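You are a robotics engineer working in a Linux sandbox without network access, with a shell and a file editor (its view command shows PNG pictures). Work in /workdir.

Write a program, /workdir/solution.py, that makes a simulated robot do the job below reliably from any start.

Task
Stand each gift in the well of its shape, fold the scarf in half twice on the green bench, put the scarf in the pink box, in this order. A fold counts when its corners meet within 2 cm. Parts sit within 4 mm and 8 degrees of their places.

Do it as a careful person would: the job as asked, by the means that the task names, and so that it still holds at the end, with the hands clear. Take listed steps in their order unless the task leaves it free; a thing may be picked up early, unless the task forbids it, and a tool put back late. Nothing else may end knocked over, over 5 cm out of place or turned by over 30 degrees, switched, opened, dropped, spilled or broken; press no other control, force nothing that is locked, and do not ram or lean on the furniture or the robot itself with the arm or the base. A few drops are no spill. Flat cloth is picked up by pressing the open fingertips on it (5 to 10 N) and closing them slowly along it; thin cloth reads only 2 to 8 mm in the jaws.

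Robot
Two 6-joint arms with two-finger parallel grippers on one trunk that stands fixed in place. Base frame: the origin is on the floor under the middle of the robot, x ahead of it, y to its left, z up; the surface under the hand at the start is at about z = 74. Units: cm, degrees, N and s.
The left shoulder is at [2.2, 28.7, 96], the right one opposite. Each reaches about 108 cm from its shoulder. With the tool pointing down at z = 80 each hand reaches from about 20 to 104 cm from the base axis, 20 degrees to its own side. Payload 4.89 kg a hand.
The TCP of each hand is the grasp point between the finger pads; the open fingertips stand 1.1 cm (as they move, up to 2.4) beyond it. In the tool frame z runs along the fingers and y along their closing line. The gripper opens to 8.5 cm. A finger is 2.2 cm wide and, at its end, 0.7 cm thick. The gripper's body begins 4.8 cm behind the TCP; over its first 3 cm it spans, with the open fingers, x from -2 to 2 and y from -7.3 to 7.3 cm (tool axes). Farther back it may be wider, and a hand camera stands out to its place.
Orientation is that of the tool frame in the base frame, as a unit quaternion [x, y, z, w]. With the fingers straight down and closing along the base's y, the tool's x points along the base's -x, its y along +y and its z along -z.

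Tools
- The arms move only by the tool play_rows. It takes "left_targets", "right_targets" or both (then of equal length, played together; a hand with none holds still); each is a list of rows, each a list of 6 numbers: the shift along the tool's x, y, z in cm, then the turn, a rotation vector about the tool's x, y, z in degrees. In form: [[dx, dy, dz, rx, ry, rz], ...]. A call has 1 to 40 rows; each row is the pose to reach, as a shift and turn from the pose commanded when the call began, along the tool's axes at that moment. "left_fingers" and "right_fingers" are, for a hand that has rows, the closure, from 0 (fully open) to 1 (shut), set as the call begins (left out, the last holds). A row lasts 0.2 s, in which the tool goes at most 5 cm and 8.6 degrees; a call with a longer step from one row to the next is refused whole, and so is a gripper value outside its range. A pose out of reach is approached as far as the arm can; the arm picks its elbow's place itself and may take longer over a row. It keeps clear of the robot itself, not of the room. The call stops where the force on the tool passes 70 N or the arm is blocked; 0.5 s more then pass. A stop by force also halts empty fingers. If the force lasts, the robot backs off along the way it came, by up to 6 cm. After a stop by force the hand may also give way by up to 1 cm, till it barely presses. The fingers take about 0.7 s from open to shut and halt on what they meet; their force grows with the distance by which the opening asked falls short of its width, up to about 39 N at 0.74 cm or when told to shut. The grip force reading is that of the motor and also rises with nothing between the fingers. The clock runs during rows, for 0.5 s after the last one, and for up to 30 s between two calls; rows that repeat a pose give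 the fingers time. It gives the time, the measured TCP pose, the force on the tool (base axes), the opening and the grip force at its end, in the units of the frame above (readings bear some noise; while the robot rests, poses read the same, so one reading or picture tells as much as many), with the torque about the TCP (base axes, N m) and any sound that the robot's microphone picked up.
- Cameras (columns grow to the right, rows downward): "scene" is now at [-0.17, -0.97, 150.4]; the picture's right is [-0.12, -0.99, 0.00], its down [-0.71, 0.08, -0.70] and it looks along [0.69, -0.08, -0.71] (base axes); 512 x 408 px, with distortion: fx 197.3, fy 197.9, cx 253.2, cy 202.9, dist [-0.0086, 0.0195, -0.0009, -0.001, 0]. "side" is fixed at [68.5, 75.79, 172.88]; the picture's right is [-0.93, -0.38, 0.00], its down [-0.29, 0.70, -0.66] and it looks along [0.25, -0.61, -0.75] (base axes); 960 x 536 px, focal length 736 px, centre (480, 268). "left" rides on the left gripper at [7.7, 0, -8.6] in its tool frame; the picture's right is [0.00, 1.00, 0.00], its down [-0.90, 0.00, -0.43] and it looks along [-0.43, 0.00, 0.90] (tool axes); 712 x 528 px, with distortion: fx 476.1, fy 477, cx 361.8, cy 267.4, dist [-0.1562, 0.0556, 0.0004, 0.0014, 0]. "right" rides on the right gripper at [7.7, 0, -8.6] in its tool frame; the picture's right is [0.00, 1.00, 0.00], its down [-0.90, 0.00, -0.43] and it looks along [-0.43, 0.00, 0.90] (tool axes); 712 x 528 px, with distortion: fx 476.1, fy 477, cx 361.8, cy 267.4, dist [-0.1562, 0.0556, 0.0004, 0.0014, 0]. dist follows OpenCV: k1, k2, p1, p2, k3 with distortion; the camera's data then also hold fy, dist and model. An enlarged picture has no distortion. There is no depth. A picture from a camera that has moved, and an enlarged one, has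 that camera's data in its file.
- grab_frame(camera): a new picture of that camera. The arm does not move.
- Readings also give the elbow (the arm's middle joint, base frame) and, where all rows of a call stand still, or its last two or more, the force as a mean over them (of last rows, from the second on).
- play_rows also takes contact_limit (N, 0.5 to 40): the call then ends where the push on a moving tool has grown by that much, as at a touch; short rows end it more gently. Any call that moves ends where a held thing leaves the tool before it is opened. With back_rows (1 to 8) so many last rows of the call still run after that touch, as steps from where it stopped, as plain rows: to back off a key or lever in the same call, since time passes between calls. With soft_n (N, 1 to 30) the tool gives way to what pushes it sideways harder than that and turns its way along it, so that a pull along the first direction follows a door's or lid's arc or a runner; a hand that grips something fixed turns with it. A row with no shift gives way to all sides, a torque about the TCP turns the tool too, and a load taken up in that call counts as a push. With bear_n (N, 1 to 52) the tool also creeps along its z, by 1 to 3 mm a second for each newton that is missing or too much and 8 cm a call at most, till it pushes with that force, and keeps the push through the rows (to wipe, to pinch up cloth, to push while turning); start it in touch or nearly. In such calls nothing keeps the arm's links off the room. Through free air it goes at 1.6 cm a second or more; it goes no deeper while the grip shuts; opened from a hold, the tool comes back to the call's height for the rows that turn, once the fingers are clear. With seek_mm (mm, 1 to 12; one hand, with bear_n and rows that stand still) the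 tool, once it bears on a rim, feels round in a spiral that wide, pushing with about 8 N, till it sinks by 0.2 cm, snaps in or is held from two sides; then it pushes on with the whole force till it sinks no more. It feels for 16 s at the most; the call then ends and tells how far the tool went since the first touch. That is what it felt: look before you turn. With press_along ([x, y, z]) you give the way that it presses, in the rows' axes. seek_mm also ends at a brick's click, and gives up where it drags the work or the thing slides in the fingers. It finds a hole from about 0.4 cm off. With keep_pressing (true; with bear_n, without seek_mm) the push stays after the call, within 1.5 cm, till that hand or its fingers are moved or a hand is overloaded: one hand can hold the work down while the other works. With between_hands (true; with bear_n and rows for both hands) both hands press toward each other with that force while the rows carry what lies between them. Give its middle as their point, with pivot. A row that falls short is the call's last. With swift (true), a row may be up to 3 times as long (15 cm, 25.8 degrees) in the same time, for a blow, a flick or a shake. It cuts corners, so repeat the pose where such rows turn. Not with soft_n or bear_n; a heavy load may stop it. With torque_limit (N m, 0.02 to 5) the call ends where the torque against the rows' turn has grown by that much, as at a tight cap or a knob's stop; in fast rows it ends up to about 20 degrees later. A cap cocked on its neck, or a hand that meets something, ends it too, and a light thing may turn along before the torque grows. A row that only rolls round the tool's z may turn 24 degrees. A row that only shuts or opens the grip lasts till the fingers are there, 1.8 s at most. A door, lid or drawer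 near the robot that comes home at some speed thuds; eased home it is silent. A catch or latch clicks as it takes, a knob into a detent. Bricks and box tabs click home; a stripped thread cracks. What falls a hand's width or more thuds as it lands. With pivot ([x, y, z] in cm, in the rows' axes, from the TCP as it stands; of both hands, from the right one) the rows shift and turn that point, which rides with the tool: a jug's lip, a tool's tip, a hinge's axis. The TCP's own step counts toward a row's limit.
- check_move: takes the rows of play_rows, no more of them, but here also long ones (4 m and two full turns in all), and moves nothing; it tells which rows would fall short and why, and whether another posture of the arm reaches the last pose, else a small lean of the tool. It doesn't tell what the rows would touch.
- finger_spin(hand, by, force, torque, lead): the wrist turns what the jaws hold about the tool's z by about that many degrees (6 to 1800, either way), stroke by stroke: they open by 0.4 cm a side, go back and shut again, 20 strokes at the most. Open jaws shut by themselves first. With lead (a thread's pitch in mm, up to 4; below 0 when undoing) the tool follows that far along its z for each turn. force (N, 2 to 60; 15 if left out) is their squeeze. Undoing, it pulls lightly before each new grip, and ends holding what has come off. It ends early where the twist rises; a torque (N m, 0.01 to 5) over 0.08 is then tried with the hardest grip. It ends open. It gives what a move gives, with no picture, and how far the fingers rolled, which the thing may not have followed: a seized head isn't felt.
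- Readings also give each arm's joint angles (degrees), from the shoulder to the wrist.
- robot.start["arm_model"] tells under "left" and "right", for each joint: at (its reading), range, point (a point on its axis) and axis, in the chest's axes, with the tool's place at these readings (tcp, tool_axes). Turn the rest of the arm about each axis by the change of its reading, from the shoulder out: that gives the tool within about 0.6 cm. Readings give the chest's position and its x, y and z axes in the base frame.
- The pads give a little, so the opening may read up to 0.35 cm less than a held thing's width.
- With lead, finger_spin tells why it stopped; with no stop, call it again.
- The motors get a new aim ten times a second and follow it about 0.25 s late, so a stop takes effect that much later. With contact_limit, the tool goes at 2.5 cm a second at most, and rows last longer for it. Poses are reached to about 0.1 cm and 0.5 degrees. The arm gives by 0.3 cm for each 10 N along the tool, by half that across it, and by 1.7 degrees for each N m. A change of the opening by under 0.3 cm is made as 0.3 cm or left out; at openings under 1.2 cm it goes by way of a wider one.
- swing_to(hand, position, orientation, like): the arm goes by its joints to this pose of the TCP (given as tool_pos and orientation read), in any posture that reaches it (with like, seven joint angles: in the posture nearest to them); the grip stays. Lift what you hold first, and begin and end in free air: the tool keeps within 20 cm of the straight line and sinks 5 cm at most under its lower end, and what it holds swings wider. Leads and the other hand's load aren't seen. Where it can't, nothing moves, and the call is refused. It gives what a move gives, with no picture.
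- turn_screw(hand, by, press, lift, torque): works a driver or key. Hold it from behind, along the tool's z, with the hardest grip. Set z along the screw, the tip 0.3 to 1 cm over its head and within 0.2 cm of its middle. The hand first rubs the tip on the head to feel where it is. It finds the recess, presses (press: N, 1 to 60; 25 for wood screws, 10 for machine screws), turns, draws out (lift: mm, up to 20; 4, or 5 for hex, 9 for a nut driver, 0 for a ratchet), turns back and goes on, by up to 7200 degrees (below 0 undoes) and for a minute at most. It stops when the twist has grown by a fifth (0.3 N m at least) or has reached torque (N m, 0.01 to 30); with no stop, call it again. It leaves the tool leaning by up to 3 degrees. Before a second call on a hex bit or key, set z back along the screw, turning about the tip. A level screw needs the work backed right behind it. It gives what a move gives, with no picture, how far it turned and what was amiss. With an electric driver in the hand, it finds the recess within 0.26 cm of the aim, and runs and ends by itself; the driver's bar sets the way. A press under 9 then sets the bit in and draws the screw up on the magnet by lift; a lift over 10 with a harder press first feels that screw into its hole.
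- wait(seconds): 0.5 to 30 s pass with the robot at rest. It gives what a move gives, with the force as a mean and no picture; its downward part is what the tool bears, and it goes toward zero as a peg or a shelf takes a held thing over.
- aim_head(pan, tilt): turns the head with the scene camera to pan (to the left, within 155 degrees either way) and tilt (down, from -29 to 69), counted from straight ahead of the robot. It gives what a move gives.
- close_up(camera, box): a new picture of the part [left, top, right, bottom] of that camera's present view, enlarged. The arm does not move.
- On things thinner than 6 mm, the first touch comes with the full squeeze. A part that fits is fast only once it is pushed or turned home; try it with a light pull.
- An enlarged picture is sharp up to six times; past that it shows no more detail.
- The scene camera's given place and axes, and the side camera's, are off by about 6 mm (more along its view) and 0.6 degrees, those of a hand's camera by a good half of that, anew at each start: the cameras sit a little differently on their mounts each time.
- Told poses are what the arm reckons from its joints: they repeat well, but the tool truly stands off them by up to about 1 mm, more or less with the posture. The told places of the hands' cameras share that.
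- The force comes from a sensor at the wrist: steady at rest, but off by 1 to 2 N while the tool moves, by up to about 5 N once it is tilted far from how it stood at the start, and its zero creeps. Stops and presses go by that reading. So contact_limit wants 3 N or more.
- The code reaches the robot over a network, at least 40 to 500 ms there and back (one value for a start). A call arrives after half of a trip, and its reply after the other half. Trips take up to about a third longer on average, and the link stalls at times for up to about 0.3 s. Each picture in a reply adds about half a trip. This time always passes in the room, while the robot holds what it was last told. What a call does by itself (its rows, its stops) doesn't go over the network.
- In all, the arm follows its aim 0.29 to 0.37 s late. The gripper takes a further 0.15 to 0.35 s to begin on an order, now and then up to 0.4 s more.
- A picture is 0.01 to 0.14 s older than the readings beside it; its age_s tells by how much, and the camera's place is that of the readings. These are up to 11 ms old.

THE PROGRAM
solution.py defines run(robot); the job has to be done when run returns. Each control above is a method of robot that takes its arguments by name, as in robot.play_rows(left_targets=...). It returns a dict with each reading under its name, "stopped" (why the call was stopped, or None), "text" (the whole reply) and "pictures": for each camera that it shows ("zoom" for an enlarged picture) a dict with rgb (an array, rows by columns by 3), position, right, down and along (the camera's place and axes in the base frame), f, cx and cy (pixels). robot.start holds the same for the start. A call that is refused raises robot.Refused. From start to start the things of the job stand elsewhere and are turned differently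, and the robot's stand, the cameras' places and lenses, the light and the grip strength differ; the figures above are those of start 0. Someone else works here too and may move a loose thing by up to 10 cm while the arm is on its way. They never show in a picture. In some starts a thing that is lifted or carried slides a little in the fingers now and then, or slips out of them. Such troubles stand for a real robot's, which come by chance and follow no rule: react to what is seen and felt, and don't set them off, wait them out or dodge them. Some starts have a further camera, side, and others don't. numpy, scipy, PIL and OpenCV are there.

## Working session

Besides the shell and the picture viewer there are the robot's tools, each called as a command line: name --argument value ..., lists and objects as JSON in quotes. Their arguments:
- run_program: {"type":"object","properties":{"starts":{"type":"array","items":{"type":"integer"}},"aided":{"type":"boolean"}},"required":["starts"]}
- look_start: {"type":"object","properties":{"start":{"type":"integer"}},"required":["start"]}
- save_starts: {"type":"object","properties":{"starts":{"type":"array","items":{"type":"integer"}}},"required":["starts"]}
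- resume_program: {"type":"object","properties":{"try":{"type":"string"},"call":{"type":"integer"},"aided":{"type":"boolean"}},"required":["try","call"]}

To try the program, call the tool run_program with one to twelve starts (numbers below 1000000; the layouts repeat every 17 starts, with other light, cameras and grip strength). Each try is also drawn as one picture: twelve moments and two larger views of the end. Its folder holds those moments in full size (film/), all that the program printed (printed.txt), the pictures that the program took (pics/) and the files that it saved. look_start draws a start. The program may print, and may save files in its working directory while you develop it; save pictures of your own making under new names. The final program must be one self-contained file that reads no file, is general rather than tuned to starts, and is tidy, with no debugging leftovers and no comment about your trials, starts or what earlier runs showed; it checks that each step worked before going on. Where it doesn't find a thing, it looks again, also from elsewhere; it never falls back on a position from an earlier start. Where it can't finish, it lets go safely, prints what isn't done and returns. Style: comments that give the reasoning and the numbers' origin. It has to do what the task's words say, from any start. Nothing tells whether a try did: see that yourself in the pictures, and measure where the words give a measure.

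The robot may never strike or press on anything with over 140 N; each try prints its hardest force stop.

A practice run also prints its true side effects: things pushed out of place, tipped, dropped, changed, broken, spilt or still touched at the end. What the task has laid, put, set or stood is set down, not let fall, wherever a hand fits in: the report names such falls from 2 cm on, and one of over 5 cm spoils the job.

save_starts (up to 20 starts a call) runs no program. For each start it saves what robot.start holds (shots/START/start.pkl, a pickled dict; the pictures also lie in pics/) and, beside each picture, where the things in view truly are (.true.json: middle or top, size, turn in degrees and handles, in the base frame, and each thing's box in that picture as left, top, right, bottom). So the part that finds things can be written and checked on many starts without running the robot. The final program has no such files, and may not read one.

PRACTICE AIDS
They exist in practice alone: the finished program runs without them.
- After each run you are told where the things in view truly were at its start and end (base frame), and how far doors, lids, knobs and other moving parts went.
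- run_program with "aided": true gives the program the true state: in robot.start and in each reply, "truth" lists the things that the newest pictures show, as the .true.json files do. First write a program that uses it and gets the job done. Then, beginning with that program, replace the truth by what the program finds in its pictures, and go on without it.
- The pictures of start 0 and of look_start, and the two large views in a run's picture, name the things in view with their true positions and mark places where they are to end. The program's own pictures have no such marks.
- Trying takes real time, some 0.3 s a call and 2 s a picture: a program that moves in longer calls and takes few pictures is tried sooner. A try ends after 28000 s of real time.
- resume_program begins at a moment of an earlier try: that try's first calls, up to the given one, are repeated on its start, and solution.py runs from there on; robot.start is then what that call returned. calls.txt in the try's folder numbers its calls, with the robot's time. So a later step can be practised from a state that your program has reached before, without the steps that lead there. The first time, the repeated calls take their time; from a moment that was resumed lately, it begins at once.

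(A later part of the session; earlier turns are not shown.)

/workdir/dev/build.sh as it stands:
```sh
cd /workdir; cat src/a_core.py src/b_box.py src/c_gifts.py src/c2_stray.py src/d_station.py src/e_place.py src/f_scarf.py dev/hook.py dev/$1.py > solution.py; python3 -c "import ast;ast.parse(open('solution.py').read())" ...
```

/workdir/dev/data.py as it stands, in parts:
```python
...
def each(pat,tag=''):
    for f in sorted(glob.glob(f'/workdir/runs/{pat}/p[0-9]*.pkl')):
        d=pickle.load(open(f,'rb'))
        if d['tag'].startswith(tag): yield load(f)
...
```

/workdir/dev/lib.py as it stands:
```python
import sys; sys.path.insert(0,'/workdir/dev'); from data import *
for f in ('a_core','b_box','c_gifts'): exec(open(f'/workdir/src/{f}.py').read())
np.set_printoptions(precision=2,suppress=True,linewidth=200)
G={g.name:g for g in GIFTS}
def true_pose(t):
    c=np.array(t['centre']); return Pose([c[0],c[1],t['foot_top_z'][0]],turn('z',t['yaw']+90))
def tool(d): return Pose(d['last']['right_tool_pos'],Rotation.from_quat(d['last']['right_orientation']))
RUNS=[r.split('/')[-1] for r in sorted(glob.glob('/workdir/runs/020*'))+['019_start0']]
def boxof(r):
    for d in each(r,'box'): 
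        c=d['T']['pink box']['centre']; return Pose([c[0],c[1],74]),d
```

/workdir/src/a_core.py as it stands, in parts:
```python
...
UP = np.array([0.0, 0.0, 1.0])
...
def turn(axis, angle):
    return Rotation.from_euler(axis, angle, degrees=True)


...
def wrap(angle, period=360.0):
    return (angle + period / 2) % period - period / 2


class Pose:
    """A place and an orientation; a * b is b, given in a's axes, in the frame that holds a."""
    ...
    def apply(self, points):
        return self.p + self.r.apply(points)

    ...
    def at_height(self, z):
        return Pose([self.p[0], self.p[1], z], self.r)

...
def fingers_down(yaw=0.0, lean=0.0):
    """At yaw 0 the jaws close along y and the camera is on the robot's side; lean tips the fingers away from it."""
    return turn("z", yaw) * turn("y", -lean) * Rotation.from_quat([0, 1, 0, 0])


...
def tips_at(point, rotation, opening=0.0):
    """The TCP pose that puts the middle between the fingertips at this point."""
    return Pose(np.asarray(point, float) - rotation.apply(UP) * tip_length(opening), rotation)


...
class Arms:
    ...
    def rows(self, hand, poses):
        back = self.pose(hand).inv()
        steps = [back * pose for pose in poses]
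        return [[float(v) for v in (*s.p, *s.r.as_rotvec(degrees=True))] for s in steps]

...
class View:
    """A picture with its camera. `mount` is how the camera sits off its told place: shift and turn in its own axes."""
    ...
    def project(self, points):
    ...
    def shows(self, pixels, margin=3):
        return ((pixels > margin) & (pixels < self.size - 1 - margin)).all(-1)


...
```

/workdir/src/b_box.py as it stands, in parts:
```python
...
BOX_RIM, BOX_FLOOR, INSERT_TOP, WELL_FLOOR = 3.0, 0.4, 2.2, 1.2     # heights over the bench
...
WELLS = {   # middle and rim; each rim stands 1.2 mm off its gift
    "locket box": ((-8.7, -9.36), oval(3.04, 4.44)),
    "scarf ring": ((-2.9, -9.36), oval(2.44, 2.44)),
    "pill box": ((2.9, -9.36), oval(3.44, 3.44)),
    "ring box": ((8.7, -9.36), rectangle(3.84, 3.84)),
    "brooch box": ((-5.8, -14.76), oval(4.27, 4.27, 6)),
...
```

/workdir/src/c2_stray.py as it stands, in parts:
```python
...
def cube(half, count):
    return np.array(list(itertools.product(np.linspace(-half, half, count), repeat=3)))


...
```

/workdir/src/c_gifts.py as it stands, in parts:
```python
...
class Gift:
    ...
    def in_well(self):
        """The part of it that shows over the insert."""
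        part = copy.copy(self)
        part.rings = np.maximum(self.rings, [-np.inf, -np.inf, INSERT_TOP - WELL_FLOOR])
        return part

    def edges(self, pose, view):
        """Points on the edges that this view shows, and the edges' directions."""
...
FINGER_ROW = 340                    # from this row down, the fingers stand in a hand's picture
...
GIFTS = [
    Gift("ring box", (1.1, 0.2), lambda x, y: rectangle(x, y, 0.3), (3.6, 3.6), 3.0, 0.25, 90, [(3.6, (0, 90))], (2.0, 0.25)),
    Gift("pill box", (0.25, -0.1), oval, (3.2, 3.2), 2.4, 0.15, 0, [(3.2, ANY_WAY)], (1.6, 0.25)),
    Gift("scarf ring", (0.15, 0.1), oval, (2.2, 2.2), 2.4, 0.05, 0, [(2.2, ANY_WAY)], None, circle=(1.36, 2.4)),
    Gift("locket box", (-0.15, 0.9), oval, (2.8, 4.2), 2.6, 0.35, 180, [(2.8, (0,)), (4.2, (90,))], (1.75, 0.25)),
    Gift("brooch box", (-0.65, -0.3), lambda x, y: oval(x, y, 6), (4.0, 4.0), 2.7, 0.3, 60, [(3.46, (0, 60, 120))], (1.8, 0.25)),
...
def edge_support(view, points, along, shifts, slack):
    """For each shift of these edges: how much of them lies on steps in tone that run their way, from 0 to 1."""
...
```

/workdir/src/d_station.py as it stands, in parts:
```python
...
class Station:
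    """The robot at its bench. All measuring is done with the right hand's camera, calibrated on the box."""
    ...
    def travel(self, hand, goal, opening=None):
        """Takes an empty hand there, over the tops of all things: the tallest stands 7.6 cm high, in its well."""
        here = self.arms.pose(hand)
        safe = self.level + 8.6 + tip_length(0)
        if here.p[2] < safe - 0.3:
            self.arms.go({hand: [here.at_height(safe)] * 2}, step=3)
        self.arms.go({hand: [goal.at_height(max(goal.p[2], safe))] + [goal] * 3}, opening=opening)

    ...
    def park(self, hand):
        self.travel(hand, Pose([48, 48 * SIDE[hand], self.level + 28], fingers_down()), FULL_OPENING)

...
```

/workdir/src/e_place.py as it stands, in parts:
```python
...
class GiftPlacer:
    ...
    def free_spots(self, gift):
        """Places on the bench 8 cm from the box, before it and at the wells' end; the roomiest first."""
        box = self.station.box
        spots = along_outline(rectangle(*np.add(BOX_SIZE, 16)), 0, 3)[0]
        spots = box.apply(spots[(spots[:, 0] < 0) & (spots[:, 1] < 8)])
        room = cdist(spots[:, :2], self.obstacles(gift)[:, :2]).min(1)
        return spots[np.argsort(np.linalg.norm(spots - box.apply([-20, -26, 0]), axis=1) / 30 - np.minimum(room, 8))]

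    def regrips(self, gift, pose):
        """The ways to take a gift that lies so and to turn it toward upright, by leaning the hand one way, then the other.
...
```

```bash
cd /workdir; grep -v "^  sits\|^  slid\|^  in 0 0 True" runs/044_start1758/log.txt | cut -c1-190 | head -150
```

```text
cal [ 83.93 -23.49  73.99] 0.07408152092426762 [-0.16 -0.28  0.26 -0.08 -0.07  0.18] 0.9915254237288136 73.99
  hover ring box 0.61 [-0.13  0.28  0.  ] err [-0.08 -0.05 -0.01] tilt 0
ring box t 43.8 3.6 16 0
  grip 3.6 0.49 [0.07 0.   3.49] err [-0.02  0.03 -0.01] tilt 0
DROP ring box [ 72.37 -24.47  78.31]
TROUBLE dropped on purpose
  box [0. 0. 0.] 0.0
  marks [42.0, 1.4]
  stray ring box 0.79 0.66 [ 73.08 -23.91  76.11] 88 err [-0.13 -0.02 -0.02] tilt 90
  turn 3.8 0 0 -> [ 63.68 -23.45  77.19] 90 -2
  regrip 3.69 [0.02 0.02 0.04]
   MOVED ring box [74.7, -23.8, 76.2] [63.6, -23.4, 75.8] 90 call 65 pic 12
  marks [1.4, 57.1]
  stray ring box 0.82 0.55 [ 63.68 -24.99  75.67] 88 err [ 0.02 -0.09 -0.08] tilt 90
  turn 3.8 90 60 -> [ 63.03 -23.51  76.78] 0 28
  regrip 3.69 [0.04 0.04 0.03]
   MOVED ring box [63.6, -23.4, 75.8] [64.6, -23.5, 75.5] 0 call 86 pic 15
  marks [3.9, 0.2]
  stray ring box 0.85 0.6 [ 64.55 -23.53  73.92] 0 err [-0.05 -0.03 -0.08] tilt 0
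  hover ring box 0.61 [-0.05 -0.03  0.  ] err [-0.1  -0.07 -0.01] tilt 0
ring box t 172.6 3.6 -1 0
  grip 3.6 0.5 [0.05 0.   3.48] err [-0.16  0.03 -0.01] tilt 0
  hover pill box 0.62 [ 0.03 -0.03  0.  ] err [-0.04 -0.   -0.01] tilt 0
pill box t 202.3 3.2 0 0
  grip 3.19 0.56 [-0.04 -0.    3.61] err [-0.04  0.01 -0.01] tilt 0
DROP pill box [ 71.26 -26.91  78.37]
TROUBLE dropped on purpose
   MOVED pill box [64.0, -3.4, 75.2] [68.9, -26.9, 75.6] 90 call 131 pic 24
  box [0. 0. 0.] 0.0
  marks [1.1, 27.0]
  stray pill box 0.72 0.63 [ 70.13 -26.9   75.63] 91 err [0.03 0.   0.01] tilt 90
  turn 3.1 0 0 -> [ 63.71 -23.51  77.  ] 0 -1
  regrip 0.68 [ 0.   -0.02 -0.02]
TROUBLE the jaws missed the pill box
   MOVED pill box [68.9, -26.9, 75.6] [61.0, -20.4, 75.6] 90 call 155 pic 28
  marks [25.3, 0.7]
  stray pill box 0.74 0.63 [ 60.27 -21.29  75.7 ] 93 err [-0.    0.06  0.04] tilt 90
  turn 2.8 -30 0 -> [ 63.68 -23.51  77.1 ] 90 0
  regrip 2.39 [ 0.03 -0.06  0.03]
   MOVED pill box [61.0, -20.4, 75.6] [63.7, -23.5, 75.6] 90 call 184 pic 34
  marks [1.2, 24.6]
  stray pill box 0.74 0.62 [ 64.89 -23.48  75.62] 88 err [-0.01  0.01  0.06] tilt 90
  turn 3.1 0 0 -> [ 63.63 -23.51  77.  ] 0 2
  regrip 3.19 [ 0.   -0.01 -0.03]
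  marks [0.9, 26.2]
  stray pill box 0.73 0.6 [ 64.92 -23.25  75.57] 89 err [ 0.02 -0.06 -0.01] tilt 90
  turn 3.2 0 0 -> [ 63.66 -23.51  77.01] 0 1
  regrip 3.16 [ 0.03 -0.01  0.03]
   MOVED pill box [63.7, -23.2, 75.6] [63.7, -24.4, 75.6] 90 call 229 pic 40
  marks [0.9, 25.5]
  stray pill box 0.73 0.62 [ 64.88 -24.44  75.66] 89 err [-0.02 -0.05  0.08] tilt 90
  turn 3.1 0 0 -> [ 63.66 -23.51  77.  ] 0 1
  regrip 3.16 [ 0.02 -0.02  0.  ]
   MOVED pill box [63.7, -24.4, 75.6] [63.7, -23.5, 75.6] 90 call 252 pic 43
  marks [0.8, 24.1]
  stray pill box 0.74 0.61 [ 64.83 -23.46  75.53] 88 err [-0.07  0.04 -0.03] tilt 90
  turn 3.1 0 0 -> [ 63.63 -23.51  77.  ] 0 2
  regrip 3.16 [ 0.02  0.02 -0.01]
TROUBLE the pill box could not be stood up again
  hover scarf ring 0.61 [-0.1  -0.02  0.  ] err [-0.06 -0.05 -0.01] tilt 0
scarf ring t 523.6 2.2 0 0
  grip 2.08 0.55 [-0.02  0.    3.55] err [-0.06 -0.02 -0.01] tilt 0
DROP scarf ring [ 72.5  -33.64  78.27]
TROUBLE dropped on purpose
  box [0. 0. 0.] 0.0
  stray scarf ring 0.52 0.55 [ 76.15 -33.36  75.95] 56 err [ 0.05 -0.02 -0.08] tilt 122
  turn 2.2 0 0 -> [ 63.68 -18.42  76.56] 90 -56
  regrip 2.08 [-0.03 -0.    0.02]
   MOVED scarf ring [75.1, -33.3, 76.7] [63.7, -20.3, 75.2] 180 call 346 pic 60
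  stray scarf ring 0.57 0.64 [ 63.6  -20.39  73.92] 2 err [-0.1  -0.05 -0.08] tilt 180
  hover scarf ring 0.65 [-0.02  0.07  0.  ] err [-0.12  0.02 -0.01] tilt 180
scarf ring t 668.0 2.2 -4 0
TROUBLE the fingers met something on their way round the scarf ring
  box [-0.   0.4  0. ] 0.0
  stray scarf ring 0.53 0.62 [ 63.64 -20.39  73.9 ] 2 err [-0.07 -0.05 -0.1 ] tilt 180
  hover scarf ring 0.64 [-0.03  0.05  0.  ] err [-0.1   0.   -0.01] tilt 180
scarf ring t 758.8 2.2 -2 0
TROUBLE the fingers met something on their way round the scarf ring
   MOVED pill box [63.8, -23.9, 75.6] [63.7, -25.1, 75.6] 90 call 447 pic 85
  box [-0.   0.4  0. ] 0.0
  stray scarf ring 0.5 0.6 [ 63.75 -20.5   73.88] 6 err [-0.01 -0.1  -0.13] tilt 180
  hover scarf ring 0.64 [-0.1   0.08  0.  ] err [-0.11 -0.02 -0.01] tilt 180
scarf ring t 851.1 2.2 -4 0
  grip 2.08 0.52 [-0.02 -0.    3.61] err [-0.09  0.02 -0.01] tilt 180
   MOVED pill box [63.7, -25.1, 75.6] [63.7, -35.2, 75.6] 90 call 501 pic 99
  hover locket box 0.6 [-0.08  0.03  0.  ] err [-0.09 -0.02 -0.01] tilt 0
locket box t 944.1 2.8 -51 -90
  grip 2.79 0.55 [-0.04  0.    3.56] err [-0.01  0.01 -0.01] tilt 0
DROP locket box [ 72.6  -26.26  78.26]
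TROUBLE dropped on purpose
  box [0. 0. 0.] 0.0
  marks [54.9, 1.0]
  stray locket box 0.7 0.65 [ 74.01 -24.93  75.96] 94 err [ 0.   -0.04  0.08] tilt 90
  turn 4.3 0 0 -> [ 63.7  -35.83  76.7 ] -90 4
  regrip 4.28 [ 0.07 -0.07  0.09]
   MOVED locket box [75.3, -25.0, 75.8] [62.2, -41.4, 75.4] 90 call 583 pic 115
  marks [64.8, 0.9]
  stray locket box 0.74 0.59 [ 60.82 -41.47  75.37] 89 err [-0.08 -0.06 -0.  ] tilt 90
  turn 4.1 0 0 -> [ 63.7  -35.89  76.72] 90 -1
  regrip 4.15 [-0.02  0.01  0.08]
   MOVED pill box [63.8, -35.0, 75.6] [64.0, -32.9, 75.6] 90 call 612 pic 121
   MOVED locket box [62.2, -41.4, 75.4] [63.2, -40.7, 75.3] 0 call 612 pic 121
  marks [7.8, 0.8]
  stray locket box 0.72 0.58 [ 63.18 -40.76  73.9 ] 0 err [-0.02 -0.06 -0.1 ] tilt 0
  hover locket box 0.56 [-0.03 -0.02  0.  ] err [-0.06 -0.07 -0.01] tilt 0
locket box t 1142.7 2.8 85 -90
  grip 2.79 0.56 [-0.02  0.    3.68] err [ 0.01 -0.02 -0.01] tilt 0
   MOVED pill box [64.0, -32.9, 75.6] [64.3, -28.4, 75.6] 90 call 663 pic 134
  hover brooch box 0.65 [ 0.02 -0.07  0.  ] err [-0.01 -0.08 -0.06] tilt 0
brooch box t 1233.7 3.46 11 -90
  grip 3.47 0.67 [0.   0.   3.51] err [-0.01  0.01 -0.06] tilt 0
DROP brooch box [ 71.89 -29.81  79.04]
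TROUBLE dropped on purpose
  box [0. 0. 0.] 0.0
  marks [7.9, 0.8]
  stray brooch box 0.76 0.6 [ 71.92 -29.78  76.95] 1 err [-0.01  0.02 -0.  ] tilt 0
  hover brooch box 0.46 [ 0.22 -0.25  0.  ] err [ 0.21 -0.23 -0.76] tilt 0
brooch box t 1330.0 3.46 -51 -90
  grip 3.47 0.27 [-0.27  0.    3.47] err [ 0.29 -0.37 -0.86] tilt 0
  hover scent bottle 0.64 [-0.07 -0.02  0.  ] err [-0.04 -0.08 -0.06] tilt 0
scent bottle t 1413.7 1.8 46 -90
  grip 1.8 0.47 [0.04 0.   3.6 ] err [-0.09 -0.07 -0.06] tilt 0
DROP scent bottle [ 73.36 -37.54  79.89]
TROUBLE dropped on purpose
  box [0. 0. 0.] 0.0
  marks [9.9, 1.0]
  stray scent bottle 0.73 0.5 [ 74.23 -37.84  75.98] 1 err [-0.03 -0.04 -0.17] tilt 0
  hover lipstick case 0.71 [-0.02  0.03  0.  ] err [-0.01  0.02 -0.01] tilt 0
lipstick case t 1511.1 2.1 26 0
  grip 2.08 0.47 [0.04 0.   5.66] err [-0.04 -0.03 -0.01] tilt 0
DROP lipstick case [ 85.11 -38.77  78.25]
TROUBLE dropped on purpose
  box [0. 0. 0.] 0.0
  marks [22.3, 0.9]
  stray lipstick case 0.45 0.6 [ 85.09 -38.73  76.17] 0 err [-0.01 -0.03 -0.03] tilt 0
  hover lipstick case 0.68 [ 0.   -0.05  0.  ] err [-0.01 -0.08 -0.01] tilt 0
lipstick case t 1605.5 2.1 22 0
  grip 2.11 0.43 [-0.07 -0.    5.67] err [-0.01 -0.04 -0.01] tilt 0
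  hover scent bottle 0.56 [-0.1  -0.05  0.  ] err [-0.14 -0.09  0.04] tilt 0
scent bottle t 1681.4 1.8 26 -90
  grip 1.8 0.32 [-0.26  0.    4.1 ] err [ 0.49  0.28 -0.06] tilt 0
  in 0.13 0 True [-0.    0.12  0.72] [0.3, -0.6, 1.3]
  in -0.13 0 True [-0.   -0.17  0.71] [0.5, -0.8, 1.8]
  in 0 0.12 True [-0.14  0.01  0.7 ] [0.3, -0.7, 2.1]
  in 0 -0.12 True [ 0.13 -0.03  0.7 ] [0.6, -0.6, 1.4]
  in 0.28 0 True [0.02 0.27 0.71] [0.4, -0.6, 1.1]
  in -0.28 0 True [ 0.01 -0.26  0.71] [0.4, -0.8, 2.1]
  in 0.45 0 True [0.07 0.47 0.7 ] [0.3, -0.9, 2.0]
  in -0.45 0 True [-0.   -0.46 -0.3 ] [0.1, -0.9, 1.8]
TROUBLE not in its well: pill box
```

```bash
cd /workdir; cat dev/g7.py dev/drops.py dev/t6.py; ls runs/044_start1758 | head -20; cat runs/044_start1758/calls.txt | sed -n 1,30p
```

```text
def run(robot):
    global peek,note
    A=Arms(robot); log=note; peek=lambda *a:None; note=lambda *a:None
    home={h:Pose([48,48*SIDE[h],102],fingers_down()) for h in BOTH}
    A.go({h:[p]*3 for h,p in home.items()})
    class Fake(Arms):
        def __init__(s): s.at=dict(home); s.rows_=[]; s.now={'clock':0,'left_wrist_force':0,'right_wrist_force':0}
        def pose(s,h): return s.at[h]
        def opening(s,h): return .15
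        def reaches(s,h,poses): return A.reaches(h,poses)
        def touch(s,h,d): s.at[h]=s.at[h]+-1.6*UP
        def move(s,paths,**k):
            import sys; fr=sys._getframe(1); ch=[]
            while fr and len(ch)<4: ch.append(fr.f_code.co_name); fr=fr.f_back
            for goals in zip(*paths.values()):
                new={**s.at,**dict(zip(paths,goals))}
                if any(np.linalg.norm(new[h].p-s.at[h].p)>.01 or (new[h].r*s.at[h].r.inv()).magnitude()>.01 for h in BOTH): s.rows_.append((new,[c for c in ch if c not in('go','travel')][:2]))
                s.at=new
        def flush(s,tag):
            rows=s.rows_; s.rows_=[(dict(s.at),'start')]
            t={h+'_targets':A.rows(h,[r[0][h] for r in rows]) for h in BOTH}
            try: x=robot.check_move(**t)['text']
            except robot.Refused as e: x='REFUSED '+str(e)
            for l in x.split('\n'):
                if 'every row' not in l:
                    m=re.search(r'\(row (\d+)',l); h=l.split()[0]; r=m and rows[int(m[1])-1]
                    log('  ',tag,len(rows),l[:170],r and r[1],r and r[0][h].p)
    for bx,wall,sx,sy,yaw in ((84,0,20.4,26.8,8),(84,0,31.3,22.9,4),(84,-10,28.1,21.9,8),(84,-20,23.6,24.9,14),(89,-5,28.3,24.2,2),(89,-15,28.9,26,6)):
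        log(bx,wall)
        S=Station(robot); S.arms=Fake(); S.box=Pose([bx,wall-18.35,74]); S.look=lambda:None; robot.n=0
        F=ScarfFolder.__new__(ScarfFolder); F.station=S; F.arms=S.arms; F.frame=Pose([bx-26.35,wall,74])
        def P(x,y,d,w,yaw=0):
            p=Piece.__new__(Piece); p.depth=d; p.width=w; p.pose=Pose([x,y,0],turn('z',yaw)); p.hem=p.pose*Pose([-d/2,0,0]); p.corners={h:p.hem.apply([0,SIDE[h]*w/2,0]) for h in BOTH}; return p
        Y=WORK_Y
        script=[P(sx,sy,36,36,yaw),P(15.6,Y,36,36),P(11.4,Y,18,36),P(16.6,Y,36,18),P(15.6,Y,36,18),P(11.4,Y,18,18),P(7.6,Y,18,18),P(6.6,Y,18,18),P(26,-12,18,18)]
        def measure(near,height=0):
            S.park('left'); S.look_at(F.frame.apply(near+np.array([5,-5,0])),46,24); S.arms.flush(9-len(script)); return script.pop(0)
        F.measure=measure; F.far_hem=lambda x,ys:{h:x+.7 for h in BOTH}
        F.run()
exec(open('/workdir/dev/lib.py').read())
for f in ('d_station',): exec(open(f'/workdir/src/{f}.py').read())
def note(*a): pass
def cases(pat='043*'):
    for run in sorted(glob.glob('/workdir/runs/'+pat)):
        run=run.split('/')[-1]; names=[l.split('[')[0][5:].strip() for l in open(f'/workdir/runs/{run}/log.txt') if l.startswith('DROP')]
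        ats=[np.array(l.split('[')[1].split(']')[0].split(),float) for l in open(f'/workdir/runs/{run}/log.txt') if l.startswith('DROP')]
        k=0; views=[]; hover=None; T={}
        for d in each(run):
            T.update(d['T'])
            if d['tag'].startswith('approach'): hover=d
            if d['tag'].startswith('look_round'):
                views.append(d)
                if len(views)==3:
                    n=names[k]; yield dict(run=run,gift=G[n],views=[View(v['pic'],v['mount']) for v in views],hover=View(hover['pic'],hover['mount']),stand=true_pose(hover['T'][n]),truth=dict(T),t=T[n],at=ats[k],level=d['bench'],box=Pose(d['box'][0],turn('z',d['box'][1]))); k+=1; views=[]
exec(open('/workdir/dev/drops.py').read()); exec(open('/workdir/src/c2_stray.py').read())
import time
def note(*a): print('    ',*a)
ims=[]
part=int(sys.argv[1])
for i,c in enumerate(cases(sys.argv[2] if len(sys.argv)>2 else '043*')):
    if i%2!=part: continue
    g=c['gift']; t0=time.time(); col=colours_of(c['hover'],g,c['stand'])
    grid=(plan_grid(np.r_[c['at'][:2],c['level']],(14,16),0.4)[:,:,None]+np.arange(1,4.6,0.4)[:,None]*UP).reshape(-1,3)
    others=np.array([t['centre'] for n,t in c['truth'].items() if n in G and n!=g.name])
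    grid=grid[cdist(grid[:,:2],others[:,:2]).min(1)>1.8]
    B=blobs(c['views'],col,grid); R=[fit_stray(c['views'],g,b) for b in B]; P,s=R[0]
    print(c['run'][-4:],g.name,'tilt',c['t']['tilt'],round(P.tilt),'err',P.apply([0,0,g.height/2])-c['t']['centre'],'support',round(s,2),round(R[1][1],2),round(time.time()-t0,1),flush=True)
    for v in c['views']:
        im=cv2.resize(v.picture['rgb'],None,fx=2,fy=2); x,y=np.int32(np.clip(v.project(P.apply(g.middle))*2,150,v.size*2-151))
        for p in v.project(g.edges(P,v)[0]): cv2.circle(im,tuple(np.int32(p*2+.5)),1,(255,255,0),-1)
        cv2.line(im,*[tuple(np.int32(2*v.project(P.apply([0,0,z])))) for z in (g.height,g.height+1.5)],(0,255,255),2)
        ims.append(im[y-150:y+150,x-150:x+150])
sheet(ims,6,300,f'/workdir/v/a{part}.png')
calls.txt
film
film.png
log.txt
p000.pkl
p001.pkl
p002.pkl
p003.pkl
p004.pkl
p005.pkl
p006.pkl
p007.pkl
p008.pkl
p009.pkl
p010.pkl
p011.pkl
p012.pkl
p013.pkl
p014.pkl
p015.pkl
1 2.8 s play_rows
2 3.1 s check_move
3 5.5 s play_rows
4 5.7 s grab_frame
5 8.8 s play_rows
6 11.1 s play_rows
7 13.0 s play_rows
8 16.9 s play_rows
9 17.2 s grab_frame
10 21.3 s play_rows
11 21.6 s grab_frame
12 25.8 s play_rows
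13 26.1 s grab_frame
14 26.8 s check_move
15 30.9 s play_rows
16 31.2 s grab_frame
17 34.5 s check_move
18 37.9 s play_rows
19 38.2 s grab_frame
20 40.0 s check_move
21 40.3 s check_move
22 43.8 s play_rows
23 44.1 s grab_frame
24 44.6 s check_move
25 45.0 s check_move
26 46.3 s play_rows
27 49.9 s play_rows
28 51.2 s play_rows
29 52.5 s play_rows
30 53.9 s play_rows
```

```bash
cd /workdir; cat dev/lib.py; cat > dev/t7.py <<'E'
exec(open('/workdir/dev/lib.py').read())
for f in ('c2_stray','d_station','e_place'): exec(open(f'/workdir/src/{f}.py').read())
def note(*a): print(*a)
S=Station.__new__(Station); S.level=73.99; S.box=Pose([83.93,-23.49,73.99]); S.arms=None
P=GiftPlacer(S); g=G['pill box']
pose=Pose([64.89,-23.48,75.62],turn('y',-88))
for m,w,pick,lean in sorted(P.regrips(g,pose),key=lambda r:-r[0])[:12]:
    print(round(m,2),round(w,2),round(wrap(pick.yaw-180)),pick.r.apply(UP).round(2),lean)
print(P.free_spots(g)[:6])
E
python3 dev/t7.py
```

```text
import sys; sys.path.insert(0,'/workdir/dev'); from data import *
for f in ('a_core','b_box','c_gifts'): exec(open(f'/workdir/src/{f}.py').read())
np.set_printoptions(precision=2,suppress=True,linewidth=200)
G={g.name:g for g in GIFTS}
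def true_pose(t):
    c=np.array(t['centre']); return Pose([c[0],c[1],t['foot_top_z'][0]],turn('z',t['yaw']+90))
def tool(d): return Pose(d['last']['right_tool_pos'],Rotation.from_quat(d['last']['right_orientation']))
RUNS=[r.split('/')[-1] for r in sorted(glob.glob('/workdir/runs/020*'))+['019_start0']]
def boxof(r):
    for d in each(r,'box'): 
        c=d['T']['pink box']['centre']; return Pose([c[0],c[1],74]),d
1.03 3.08 0 [ 0.5   0.   -0.87] -58.0
0.47 3.6 -15 [ 0.48 -0.13 -0.87] -57.92950800011663
0.47 3.6 15 [ 0.48  0.13 -0.87] -57.92950800011663
0.32 3.08 0 [ 0.  0. -1.] 2.0
0.23 3.08 0 [-0.26  0.   -0.97] -13.0
0.22 3.08 0 [ 0.26  0.   -0.97] 17.0
0.17 2.51 -90 [ 0.  0. -1.] 0
0.17 2.51 90 [ 0.  0. -1.] 0
0.14 3.13 75 [ 0.  0. -1.] 0
0.14 3.13 -75 [ 0.  0. -1.] 0
0.13 3.08 0 [-0.5   0.   -0.87] -28.0
0.12 2.51 -90 [-0.    0.26 -0.97] -15
[[ 63.68 -48.29  73.99]
 [ 65.24 -49.84  73.99]
 [ 63.68 -45.19  73.99]
 [ 68.35 -49.84  73.99]
 [ 63.68 -42.09  73.99]
 [ 71.47 -49.84  73.99]]
```

```bash
cd /workdir; cat > dev/g10.py <<'E'
def run(robot):
    S=Station(robot); A=S.arms; S.park('left'); S.travel('right',Pose([60,-25,95],fingers_down()))
    for x,y in ((63.7,-23.5),(63.7,-45),(72,-48),(68,-10),(66,-32)):
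        for lean in (30,-60,-45):
            out=[]
            for yaw in (-90,-45,0,45,90):
                p=tips_at([x,y,75],fingers_down(yaw,lean),3.2)
                t=robot.check_move(right_targets=A.rows('right',[p.at_height(86.5),p]))['text']
                out.append('ok' if 'every row is in reach' in t else t[:230].replace('\n',' | '))
            note(x,y,lean,[o if o=='ok' else 'NO' for o in out])
            for o in out:
                if o!='ok': note('      ',o)
    pick=tips_at([63.7,-23.5,75],fingers_down(0,30),3.2)
    for yaw in (-90,-45,0,45,90):
        put=tips_at([63.7,-23.5,75],fingers_down(yaw,-58),3.2)
        note(yaw,robot.check_move(right_targets=A.rows('right',[pick.at_height(86.5),put.at_height(86.5),put]))['text'][:300])
E
sh dev/build.sh g10
```

```text
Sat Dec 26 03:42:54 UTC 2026
```

run_program --starts '[1758]' --aided true

```text
start 1758: the program ran to its end; ended at 30 s after 82 calls; force stops 0; side effects: none; picture: runs/045_start1758/film.png
truly, at the start (base frame, cm): ring box middle [60.8, -14.6, 75.5], turned -74.0 degrees; scent bottle middle [64.6, -46.4, 76.2], turned 46.0 degrees; pill box middle [64.0, -3.5, 75.2], turned 1.0 degrees; lipstick case middle [75.6, -52.6, 77.2], turned -64.0 degrees; scarf ring middle [66.5, -15.7, 75.2], turned 20.0 degrees; brooch box middle [81.5, -49.6, 75.4], turned -109.0 degrees; locket box middle [59.4, -30.5, 75.3], turned 130.0 degrees; scarf middle [85.1, 19.9, 74.1], its own corners [[66.5, 36.7, 74.0], [67.7, 1.6, 74.0], [103.7, 2.8, 74.0], [102.5, 38.2, 74.0]], 100% lying open; green bench top [92.7, -17.5, 74.0], turned -90.0 degrees; pink box top [84.0, -17.5, 74.4], turned -90.0 degrees; pink box middle [84.0, -23.5, 75.5], turned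 -90.0 degrees
truly, at the end (base frame, cm): ring box middle [60.8, -14.6, 75.5], turned -74.0 degrees; scent bottle middle [64.6, -46.4, 76.2], turned 46.0 degrees; pill box middle [64.0, -3.5, 75.2], turned 1.0 degrees; lipstick case middle [75.6, -52.6, 77.2], turned -64.0 degrees; scarf ring middle [66.5, -15.7, 75.2], turned 20.0 degrees; brooch box middle [81.5, -49.6, 75.4], turned -109.0 degrees; locket box middle [59.4, -30.5, 75.3], turned 130.0 degrees; scarf middle [85.1, 19.9, 74.1], its own corners [[66.5, 36.7, 74.0], [67.7, 1.6, 74.0], [103.7, 2.8, 74.0], [102.5, 38.2, 74.0]], 100% lying open; green bench top [92.7, -17.5, 74.0], turned -90.0 degrees; pink box top [84.0, -17.5, 74.4], turned -90.0 degrees; pink box middle [84.0, -23.5, 75.5], turned -90.0 degrees; folded teal t-shirt middle [78.6, 62.9, 79.2], turned -91.0 degrees; folded teal t-shirt middle [79.4, 62.3, 77.1], turned -89.0 degrees; folded teal t-shirt middle [79.2, 62.7, 75.0], turned -89.0 degrees
```

```bash
cd /workdir; cat runs/045*/log.txt | cut -c1-260
```

```text
63.7 -23.5 30 ['ok', 'ok', 'ok', 'ok', 'ok']
63.7 -23.5 -60 ['ok', 'ok', 'ok', 'ok', 'ok']
63.7 -23.5 -45 ['ok', 'ok', 'ok', 'ok', 'ok']
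63.7 -45 30 ['ok', 'ok', 'ok', 'ok', 'ok']
63.7 -45 -60 ['ok', 'ok', 'ok', 'ok', 'ok']
63.7 -45 -45 ['ok', 'ok', 'ok', 'ok', 'ok']
72 -48 30 ['ok', 'ok', 'ok', 'ok', 'ok']
72 -48 -60 ['ok', 'ok', 'NO', 'ok', 'ok']
       right hand would fall short: row 1, 2 (row 1: joint 3 at its end (1 is at the shoulder); short by 1.7 cm and 4.0 degrees; no clear posture reaches the last pose from here; it does with the tool turned by [11.0, -21.0, -18.0] degre
72 -48 -45 ['ok', 'ok', 'ok', 'ok', 'ok']
68 -10 30 ['ok', 'ok', 'ok', 'ok', 'ok']
68 -10 -60 ['ok', 'ok', 'NO', 'NO', 'ok']
       right hand would fall short: row 1, 2 (row 1: joint 3 at its end (1 is at the shoulder); short by 2.3 cm and 7.0 degrees; no clear posture reaches the last pose from here; it does with the tool turned by [11.0, -21.0, -18.0] degre
       right hand would fall short: row 1, 2 (row 1: joint 3 at its end (1 is at the shoulder); short by 3.0 cm and 10.0 degrees; no clear posture reaches the last pose from here; it does with the tool turned by [21.0, -21.0, 0.0] degree
68 -10 -45 ['ok', 'ok', 'ok', 'ok', 'ok']
66 -32 30 ['ok', 'ok', 'ok', 'ok', 'ok']
66 -32 -60 ['ok', 'ok', 'ok', 'ok', 'ok']
66 -32 -45 ['ok', 'ok', 'ok', 'ok', 'ok']
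-90 every row is in reach
-45 every row is in reach
0 every row is in reach
45 every row is in reach
90 every row is in reach
```

```bash
cd /workdir; cat dev/data.py; grep -h "^  sits" runs/03*/log.txt runs/04*/log.txt | awk '{print}' | sed 's/err.*tilt/tilt/' | python3 -c "
import sys,re,numpy as np,collections
D=collections.defaultdict(list)
for l in sys.stdin:
    m=re.match(r'\s+sits (\D+) ([\d.]+) \[(.*?)\] (\S+)',l); D[m[1]].append((float(m[2]),np.linalg.norm(np.array(m[3].split(),float))))
for k,v in D.items(): v=np.array(v); print(k,len(v),np.sort(v[:,0])[:5],np.sort(v[:,1])[-5:].round(2))
"; grep -h "^  in 0 0" runs/03*/log.txt runs/04*/log.txt | sed 's/.*True \[//; s/\].*//' | awk '{print $3}' | sort -n | uniq -c | tr '\n' ';'
cat > dev/t8.py <<'E'
exec(open('/workdir/dev/lib.py').read())
for f in ('c2_stray','d_station','e_place'): exec(open(f'/workdir/src/{f}.py').read())
def note(*a): print(*a)
for run in ['044_start1758']+[r.split('/')[-1] for r in sorted(glob.glob('/workdir/runs/043*'))]:
  views=[];T={}
  for d in each(run):
    T.update(d['T'])
    if d['tag'].startswith('look_round'):
        views.append(View(d['pic'],d['mount']))
        if len(views)==3:
            box=Pose(d['box'][0],turn('z',d['box'][1]))
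            for g in GIFTS:
                well=box*Pose([*WELLS[g.name][0],WELL_FLOOR])
                px=[v.project(well.p) for v in views]
                if not all(v.shows(p,60) and p[1]<FINGER_ROW for v,p in zip(views,px)): continue
                e=np.array(T[g.name]['centre'])-well.apply([0,0,g.height/2])
                sh=cube(0.6,9); s=np.array([edge_support(v,*g.in_well().edges(well,v),sh,0.1) for v in views]); m=s.mean(0)
                print(run[:3],d['call'],g.name.ljust(14),'IN ' if np.linalg.norm(e)<.3 else ('near' if np.linalg.norm(e)<3 else 'out'),T[g.name]['tilt'],round(m.max(),2),sh[m.argmax()],s[:,m.argmax()])
            views=[]
E
python3 dev/t8.py | sort -k5,5 -k3,3 | grep -v " out " | head -60; python3 dev/t8.py | grep " out " | sort -k7,7nr | head -8
```

```text
import pickle,glob,cv2,numpy as np
def load(f):
    d=pickle.load(open(f,'rb')); d['pic']['rgb']=cv2.imdecode(d['pic']['rgb'],1)[...,::-1].copy(); d['file']=f
    d['T']={t['name']:t for t in d['truth'] or [] if 'top' not in t}; return d
def each(pat,tag=''):
    for f in sorted(glob.glob(f'/workdir/runs/{pat}/p[0-9]*.pkl')):
        d=pickle.load(open(f,'rb'))
        if d['tag'].startswith(tag): yield load(f)
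def sheet(ims,cols,w,out='/workdir/v/a.png'):
    h=int(w*ims[0].shape[0]/ims[0].shape[1]); ims=[cv2.resize(i,(w,h),interpolation=cv2.INTER_AREA) for i in ims]; ims+=[ims[0]*0]*(-len(ims)%cols)
    cv2.imwrite(out,np.vstack([np.hstack(ims[i:i+cols]) for i in range(0,len(ims),cols)])[...,::-1])
ring box 7 [0.6  0.6  0.61 0.64 0.64] [0.1  0.12 0.13 0.14 0.31]
pill box 5 [0.59 0.6  0.64 0.64 0.64] [0.11 0.12 0.14 0.15 0.23]
scarf ring 6 [0.51 0.52 0.52 0.54 0.55] [0.04 0.05 0.06 0.08 0.1 ]
locket box 6 [0.56 0.57 0.61 0.65 0.66] [0.05 0.11 0.11 0.13 0.16]
brooch box 6 [0.41 0.6  0.63 0.66 0.67] [0.1  0.11 0.11 0.11 0.33]
scent bottle 6 [0.51 0.52 0.57 0.6  0.6 ] [0.06 0.06 0.07 0.08 0.23]
lipstick case 6 [0.61 0.62 0.62 0.64 0.68] [0.06 0.07 0.08 0.1  0.16]
      4 -0.02;     11 -0.01;      3 -0.;      5 0.;      6 0.01;      2 0.02;      4 0.03;      1 0.04;      1 0.19;      2 0.7;      1 0.81;      1 0.82;      1 0.85;      1 0.88;044 906 ring box       IN  0 0.62 [ 0.    0.   -0.15] [0.61 0.59 0.64]
043 101 pill box       near 0 0.3 [-0.15  0.   -0.15] [0.31 0.28 0.32]
043 105 pill box       near 0 0.3 [-0.45  0.   -0.6 ] [0.34 0.32 0.24]
043 155 pill box       near 0 0.29 [-0.15  0.   -0.15] [0.3  0.29 0.27]
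043 160 pill box       near 0 0.39 [ 0.   0.  -0.6] [0.47 0.4  0.31]
043 183 pill box       near 0 0.39 [-0.15  0.   -0.3 ] [0.56 0.39 0.23]
043 186 pill box       near 0 0.35 [ 0.   0.  -0.3] [0.43 0.34 0.29]
043 210 pill box       near 0 0.38 [-0.15  0.   -0.3 ] [0.48 0.4  0.27]
043 51 pill box       near 0 0.45 [-0.15  0.   -0.6 ] [0.42 0.45 0.48]
043 73 pill box       near 0 0.4 [ 0.   0.  -0.6] [0.3  0.44 0.44]
043 78 pill box       near 0 0.31 [ 0.   0.  -0.3] [0.31 0.31 0.32]
043 183 ring box       near 0 0.27 [ 0.    0.15 -0.45] [0.27 0.19 0.35]
043 210 ring box       near 0 0.25 [-0.3 -0.3  0.3] [0.14 0.31 0.31]
043 46 ring box       near 0 0.29 [-0.15  0.   -0.6 ] [0.26 0.21 0.4 ]
043 73 ring box       near 0 0.2 [-0.15 -0.15  0.15] [0.17 0.18 0.27]
044 731 locket box     IN  0 0.54 [ 0.   0.  -0.3] [0.44 0.53 0.64]
044 846 locket box     IN  0 0.62 [-0.15 -0.15  0.  ] [0.64 0.65 0.58]
044 568 scarf ring     IN  180 0.52 [-0.15  0.15  0.15] [0.51 0.51 0.52]
044 731 scarf ring     IN  180 0.5 [ 0.    0.15 -0.15] [0.51 0.46 0.52]
044 846 scarf ring     IN  180 0.5 [ 0.    0.15 -0.15] [0.52 0.5  0.48]
044 906 scarf ring     IN  180 0.56 [0.   0.   0.15] [0.57 0.51 0.61]
043 151 brooch box     near 0 0.37 [-0.15  0.   -0.45] [0.3  0.41 0.4 ]
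043 155 brooch box     near 4 0.32 [-0.3   0.3   0.45] [0.34 0.3  0.3 ]
043 202 brooch box     near 0 0.4 [-0.15  0.   -0.6 ] [0.29 0.57 0.33]
044 846 brooch box     near 23 0.39 [ 0.   -0.15  0.45] [0.33 0.35 0.49]
044 906 brooch box     near 23 0.5 [ 0.   -0.15  0.3 ] [0.41 0.48 0.61]
043 105 locket box     near 0 0.44 [-0.15  0.   -0.6 ] [0.49 0.42 0.4 ]
043 128 locket box     near 25 0.29 [0.3  0.   0.15] [0.28 0.26 0.33]
043 132 locket box     near 0 0.39 [ 0.    0.   -0.45] [0.36 0.33 0.49]
043 155 locket box     near 25 0.32 [ 0.    0.15 -0.45] [0.32 0.33 0.31]
043 101 scarf ring     near 55 0.26 [ 0.    0.15 -0.6 ] [0.28 0.24 0.25]
043 105 scarf ring     near 0 0.42 [ 0.3 -0.6  0.6] [0.35 0.48 0.43]
043 128 scarf ring     near 55 0.24 [ 0.    0.15 -0.45] [0.23 0.21 0.27]
043 132 scarf ring     near 0 0.36 [ 0.45 -0.6   0.6 ] [0.3  0.33 0.47]
043 155 scarf ring     near 55 0.28 [-0.15  0.15 -0.3 ] [0.28 0.28 0.28]
043 160 scarf ring     near 0 0.53 [ 0.15 -0.6   0.6 ] [0.44 0.66 0.47]
043 186 scarf ring     near 0 0.52 [ 0.15 -0.6   0.6 ] [0.55 0.55 0.44]
043 210 scarf ring     near 55 0.31 [ 0.45 -0.6  -0.6 ] [0.19 0.26 0.49]
043 78 scarf ring     near 0 0.43 [ 0.15 -0.6   0.6 ] [0.35 0.46 0.5 ]
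043 176 scent bottle   near 0 0.37 [-0.15 -0.15 -0.45] [0.44 0.32 0.36]
043 183 scent bottle   near 16 0.2 [-0.3  0.  -0.6] [0.27 0.14 0.17]
043 202 scent bottle   near 0 0.27 [-0.15  0.    0.  ] [0.23 0.38 0.2 ]
043 210 scent bottle   near 90 0.17 [ 0.    0.   -0.45] [0.19 0.17 0.14]
043 202 lipstick case  near 81 0.2 [ 0.45  0.   -0.3 ] [0.23 0.22 0.15]
044 906 lipstick case  near 0 0.29 [-0.15  0.   -0.45] [0.31 0.27 0.3 ]
043 101 locket box     out 0 0.57 [ 0.   0.  -0.6] [0.53 0.65 0.54]
043 46 pill box       out 0 0.55 [ 0.   0.  -0.6] [0.48 0.66 0.51]
043 78 locket box     out 0 0.55 [ 0.   0.  -0.6] [0.54 0.6  0.5 ]
043 78 brooch box     out 0 0.49 [ 0.   -0.15 -0.6 ] [0.36 0.4  0.7 ]
043 101 brooch box     out 0 0.48 [ 0.   -0.15 -0.6 ] [0.35 0.4  0.7 ]
043 105 brooch box     out 0 0.45 [-0.15 -0.15 -0.6 ] [0.32 0.43 0.6 ]
043 43 locket box     out 0 0.44 [ 0.    0.   -0.45] [0.33 0.32 0.67]
043 202 pill box       out 180 0.43 [-0.15 -0.15 -0.6 ] [0.55 0.38 0.36]
```

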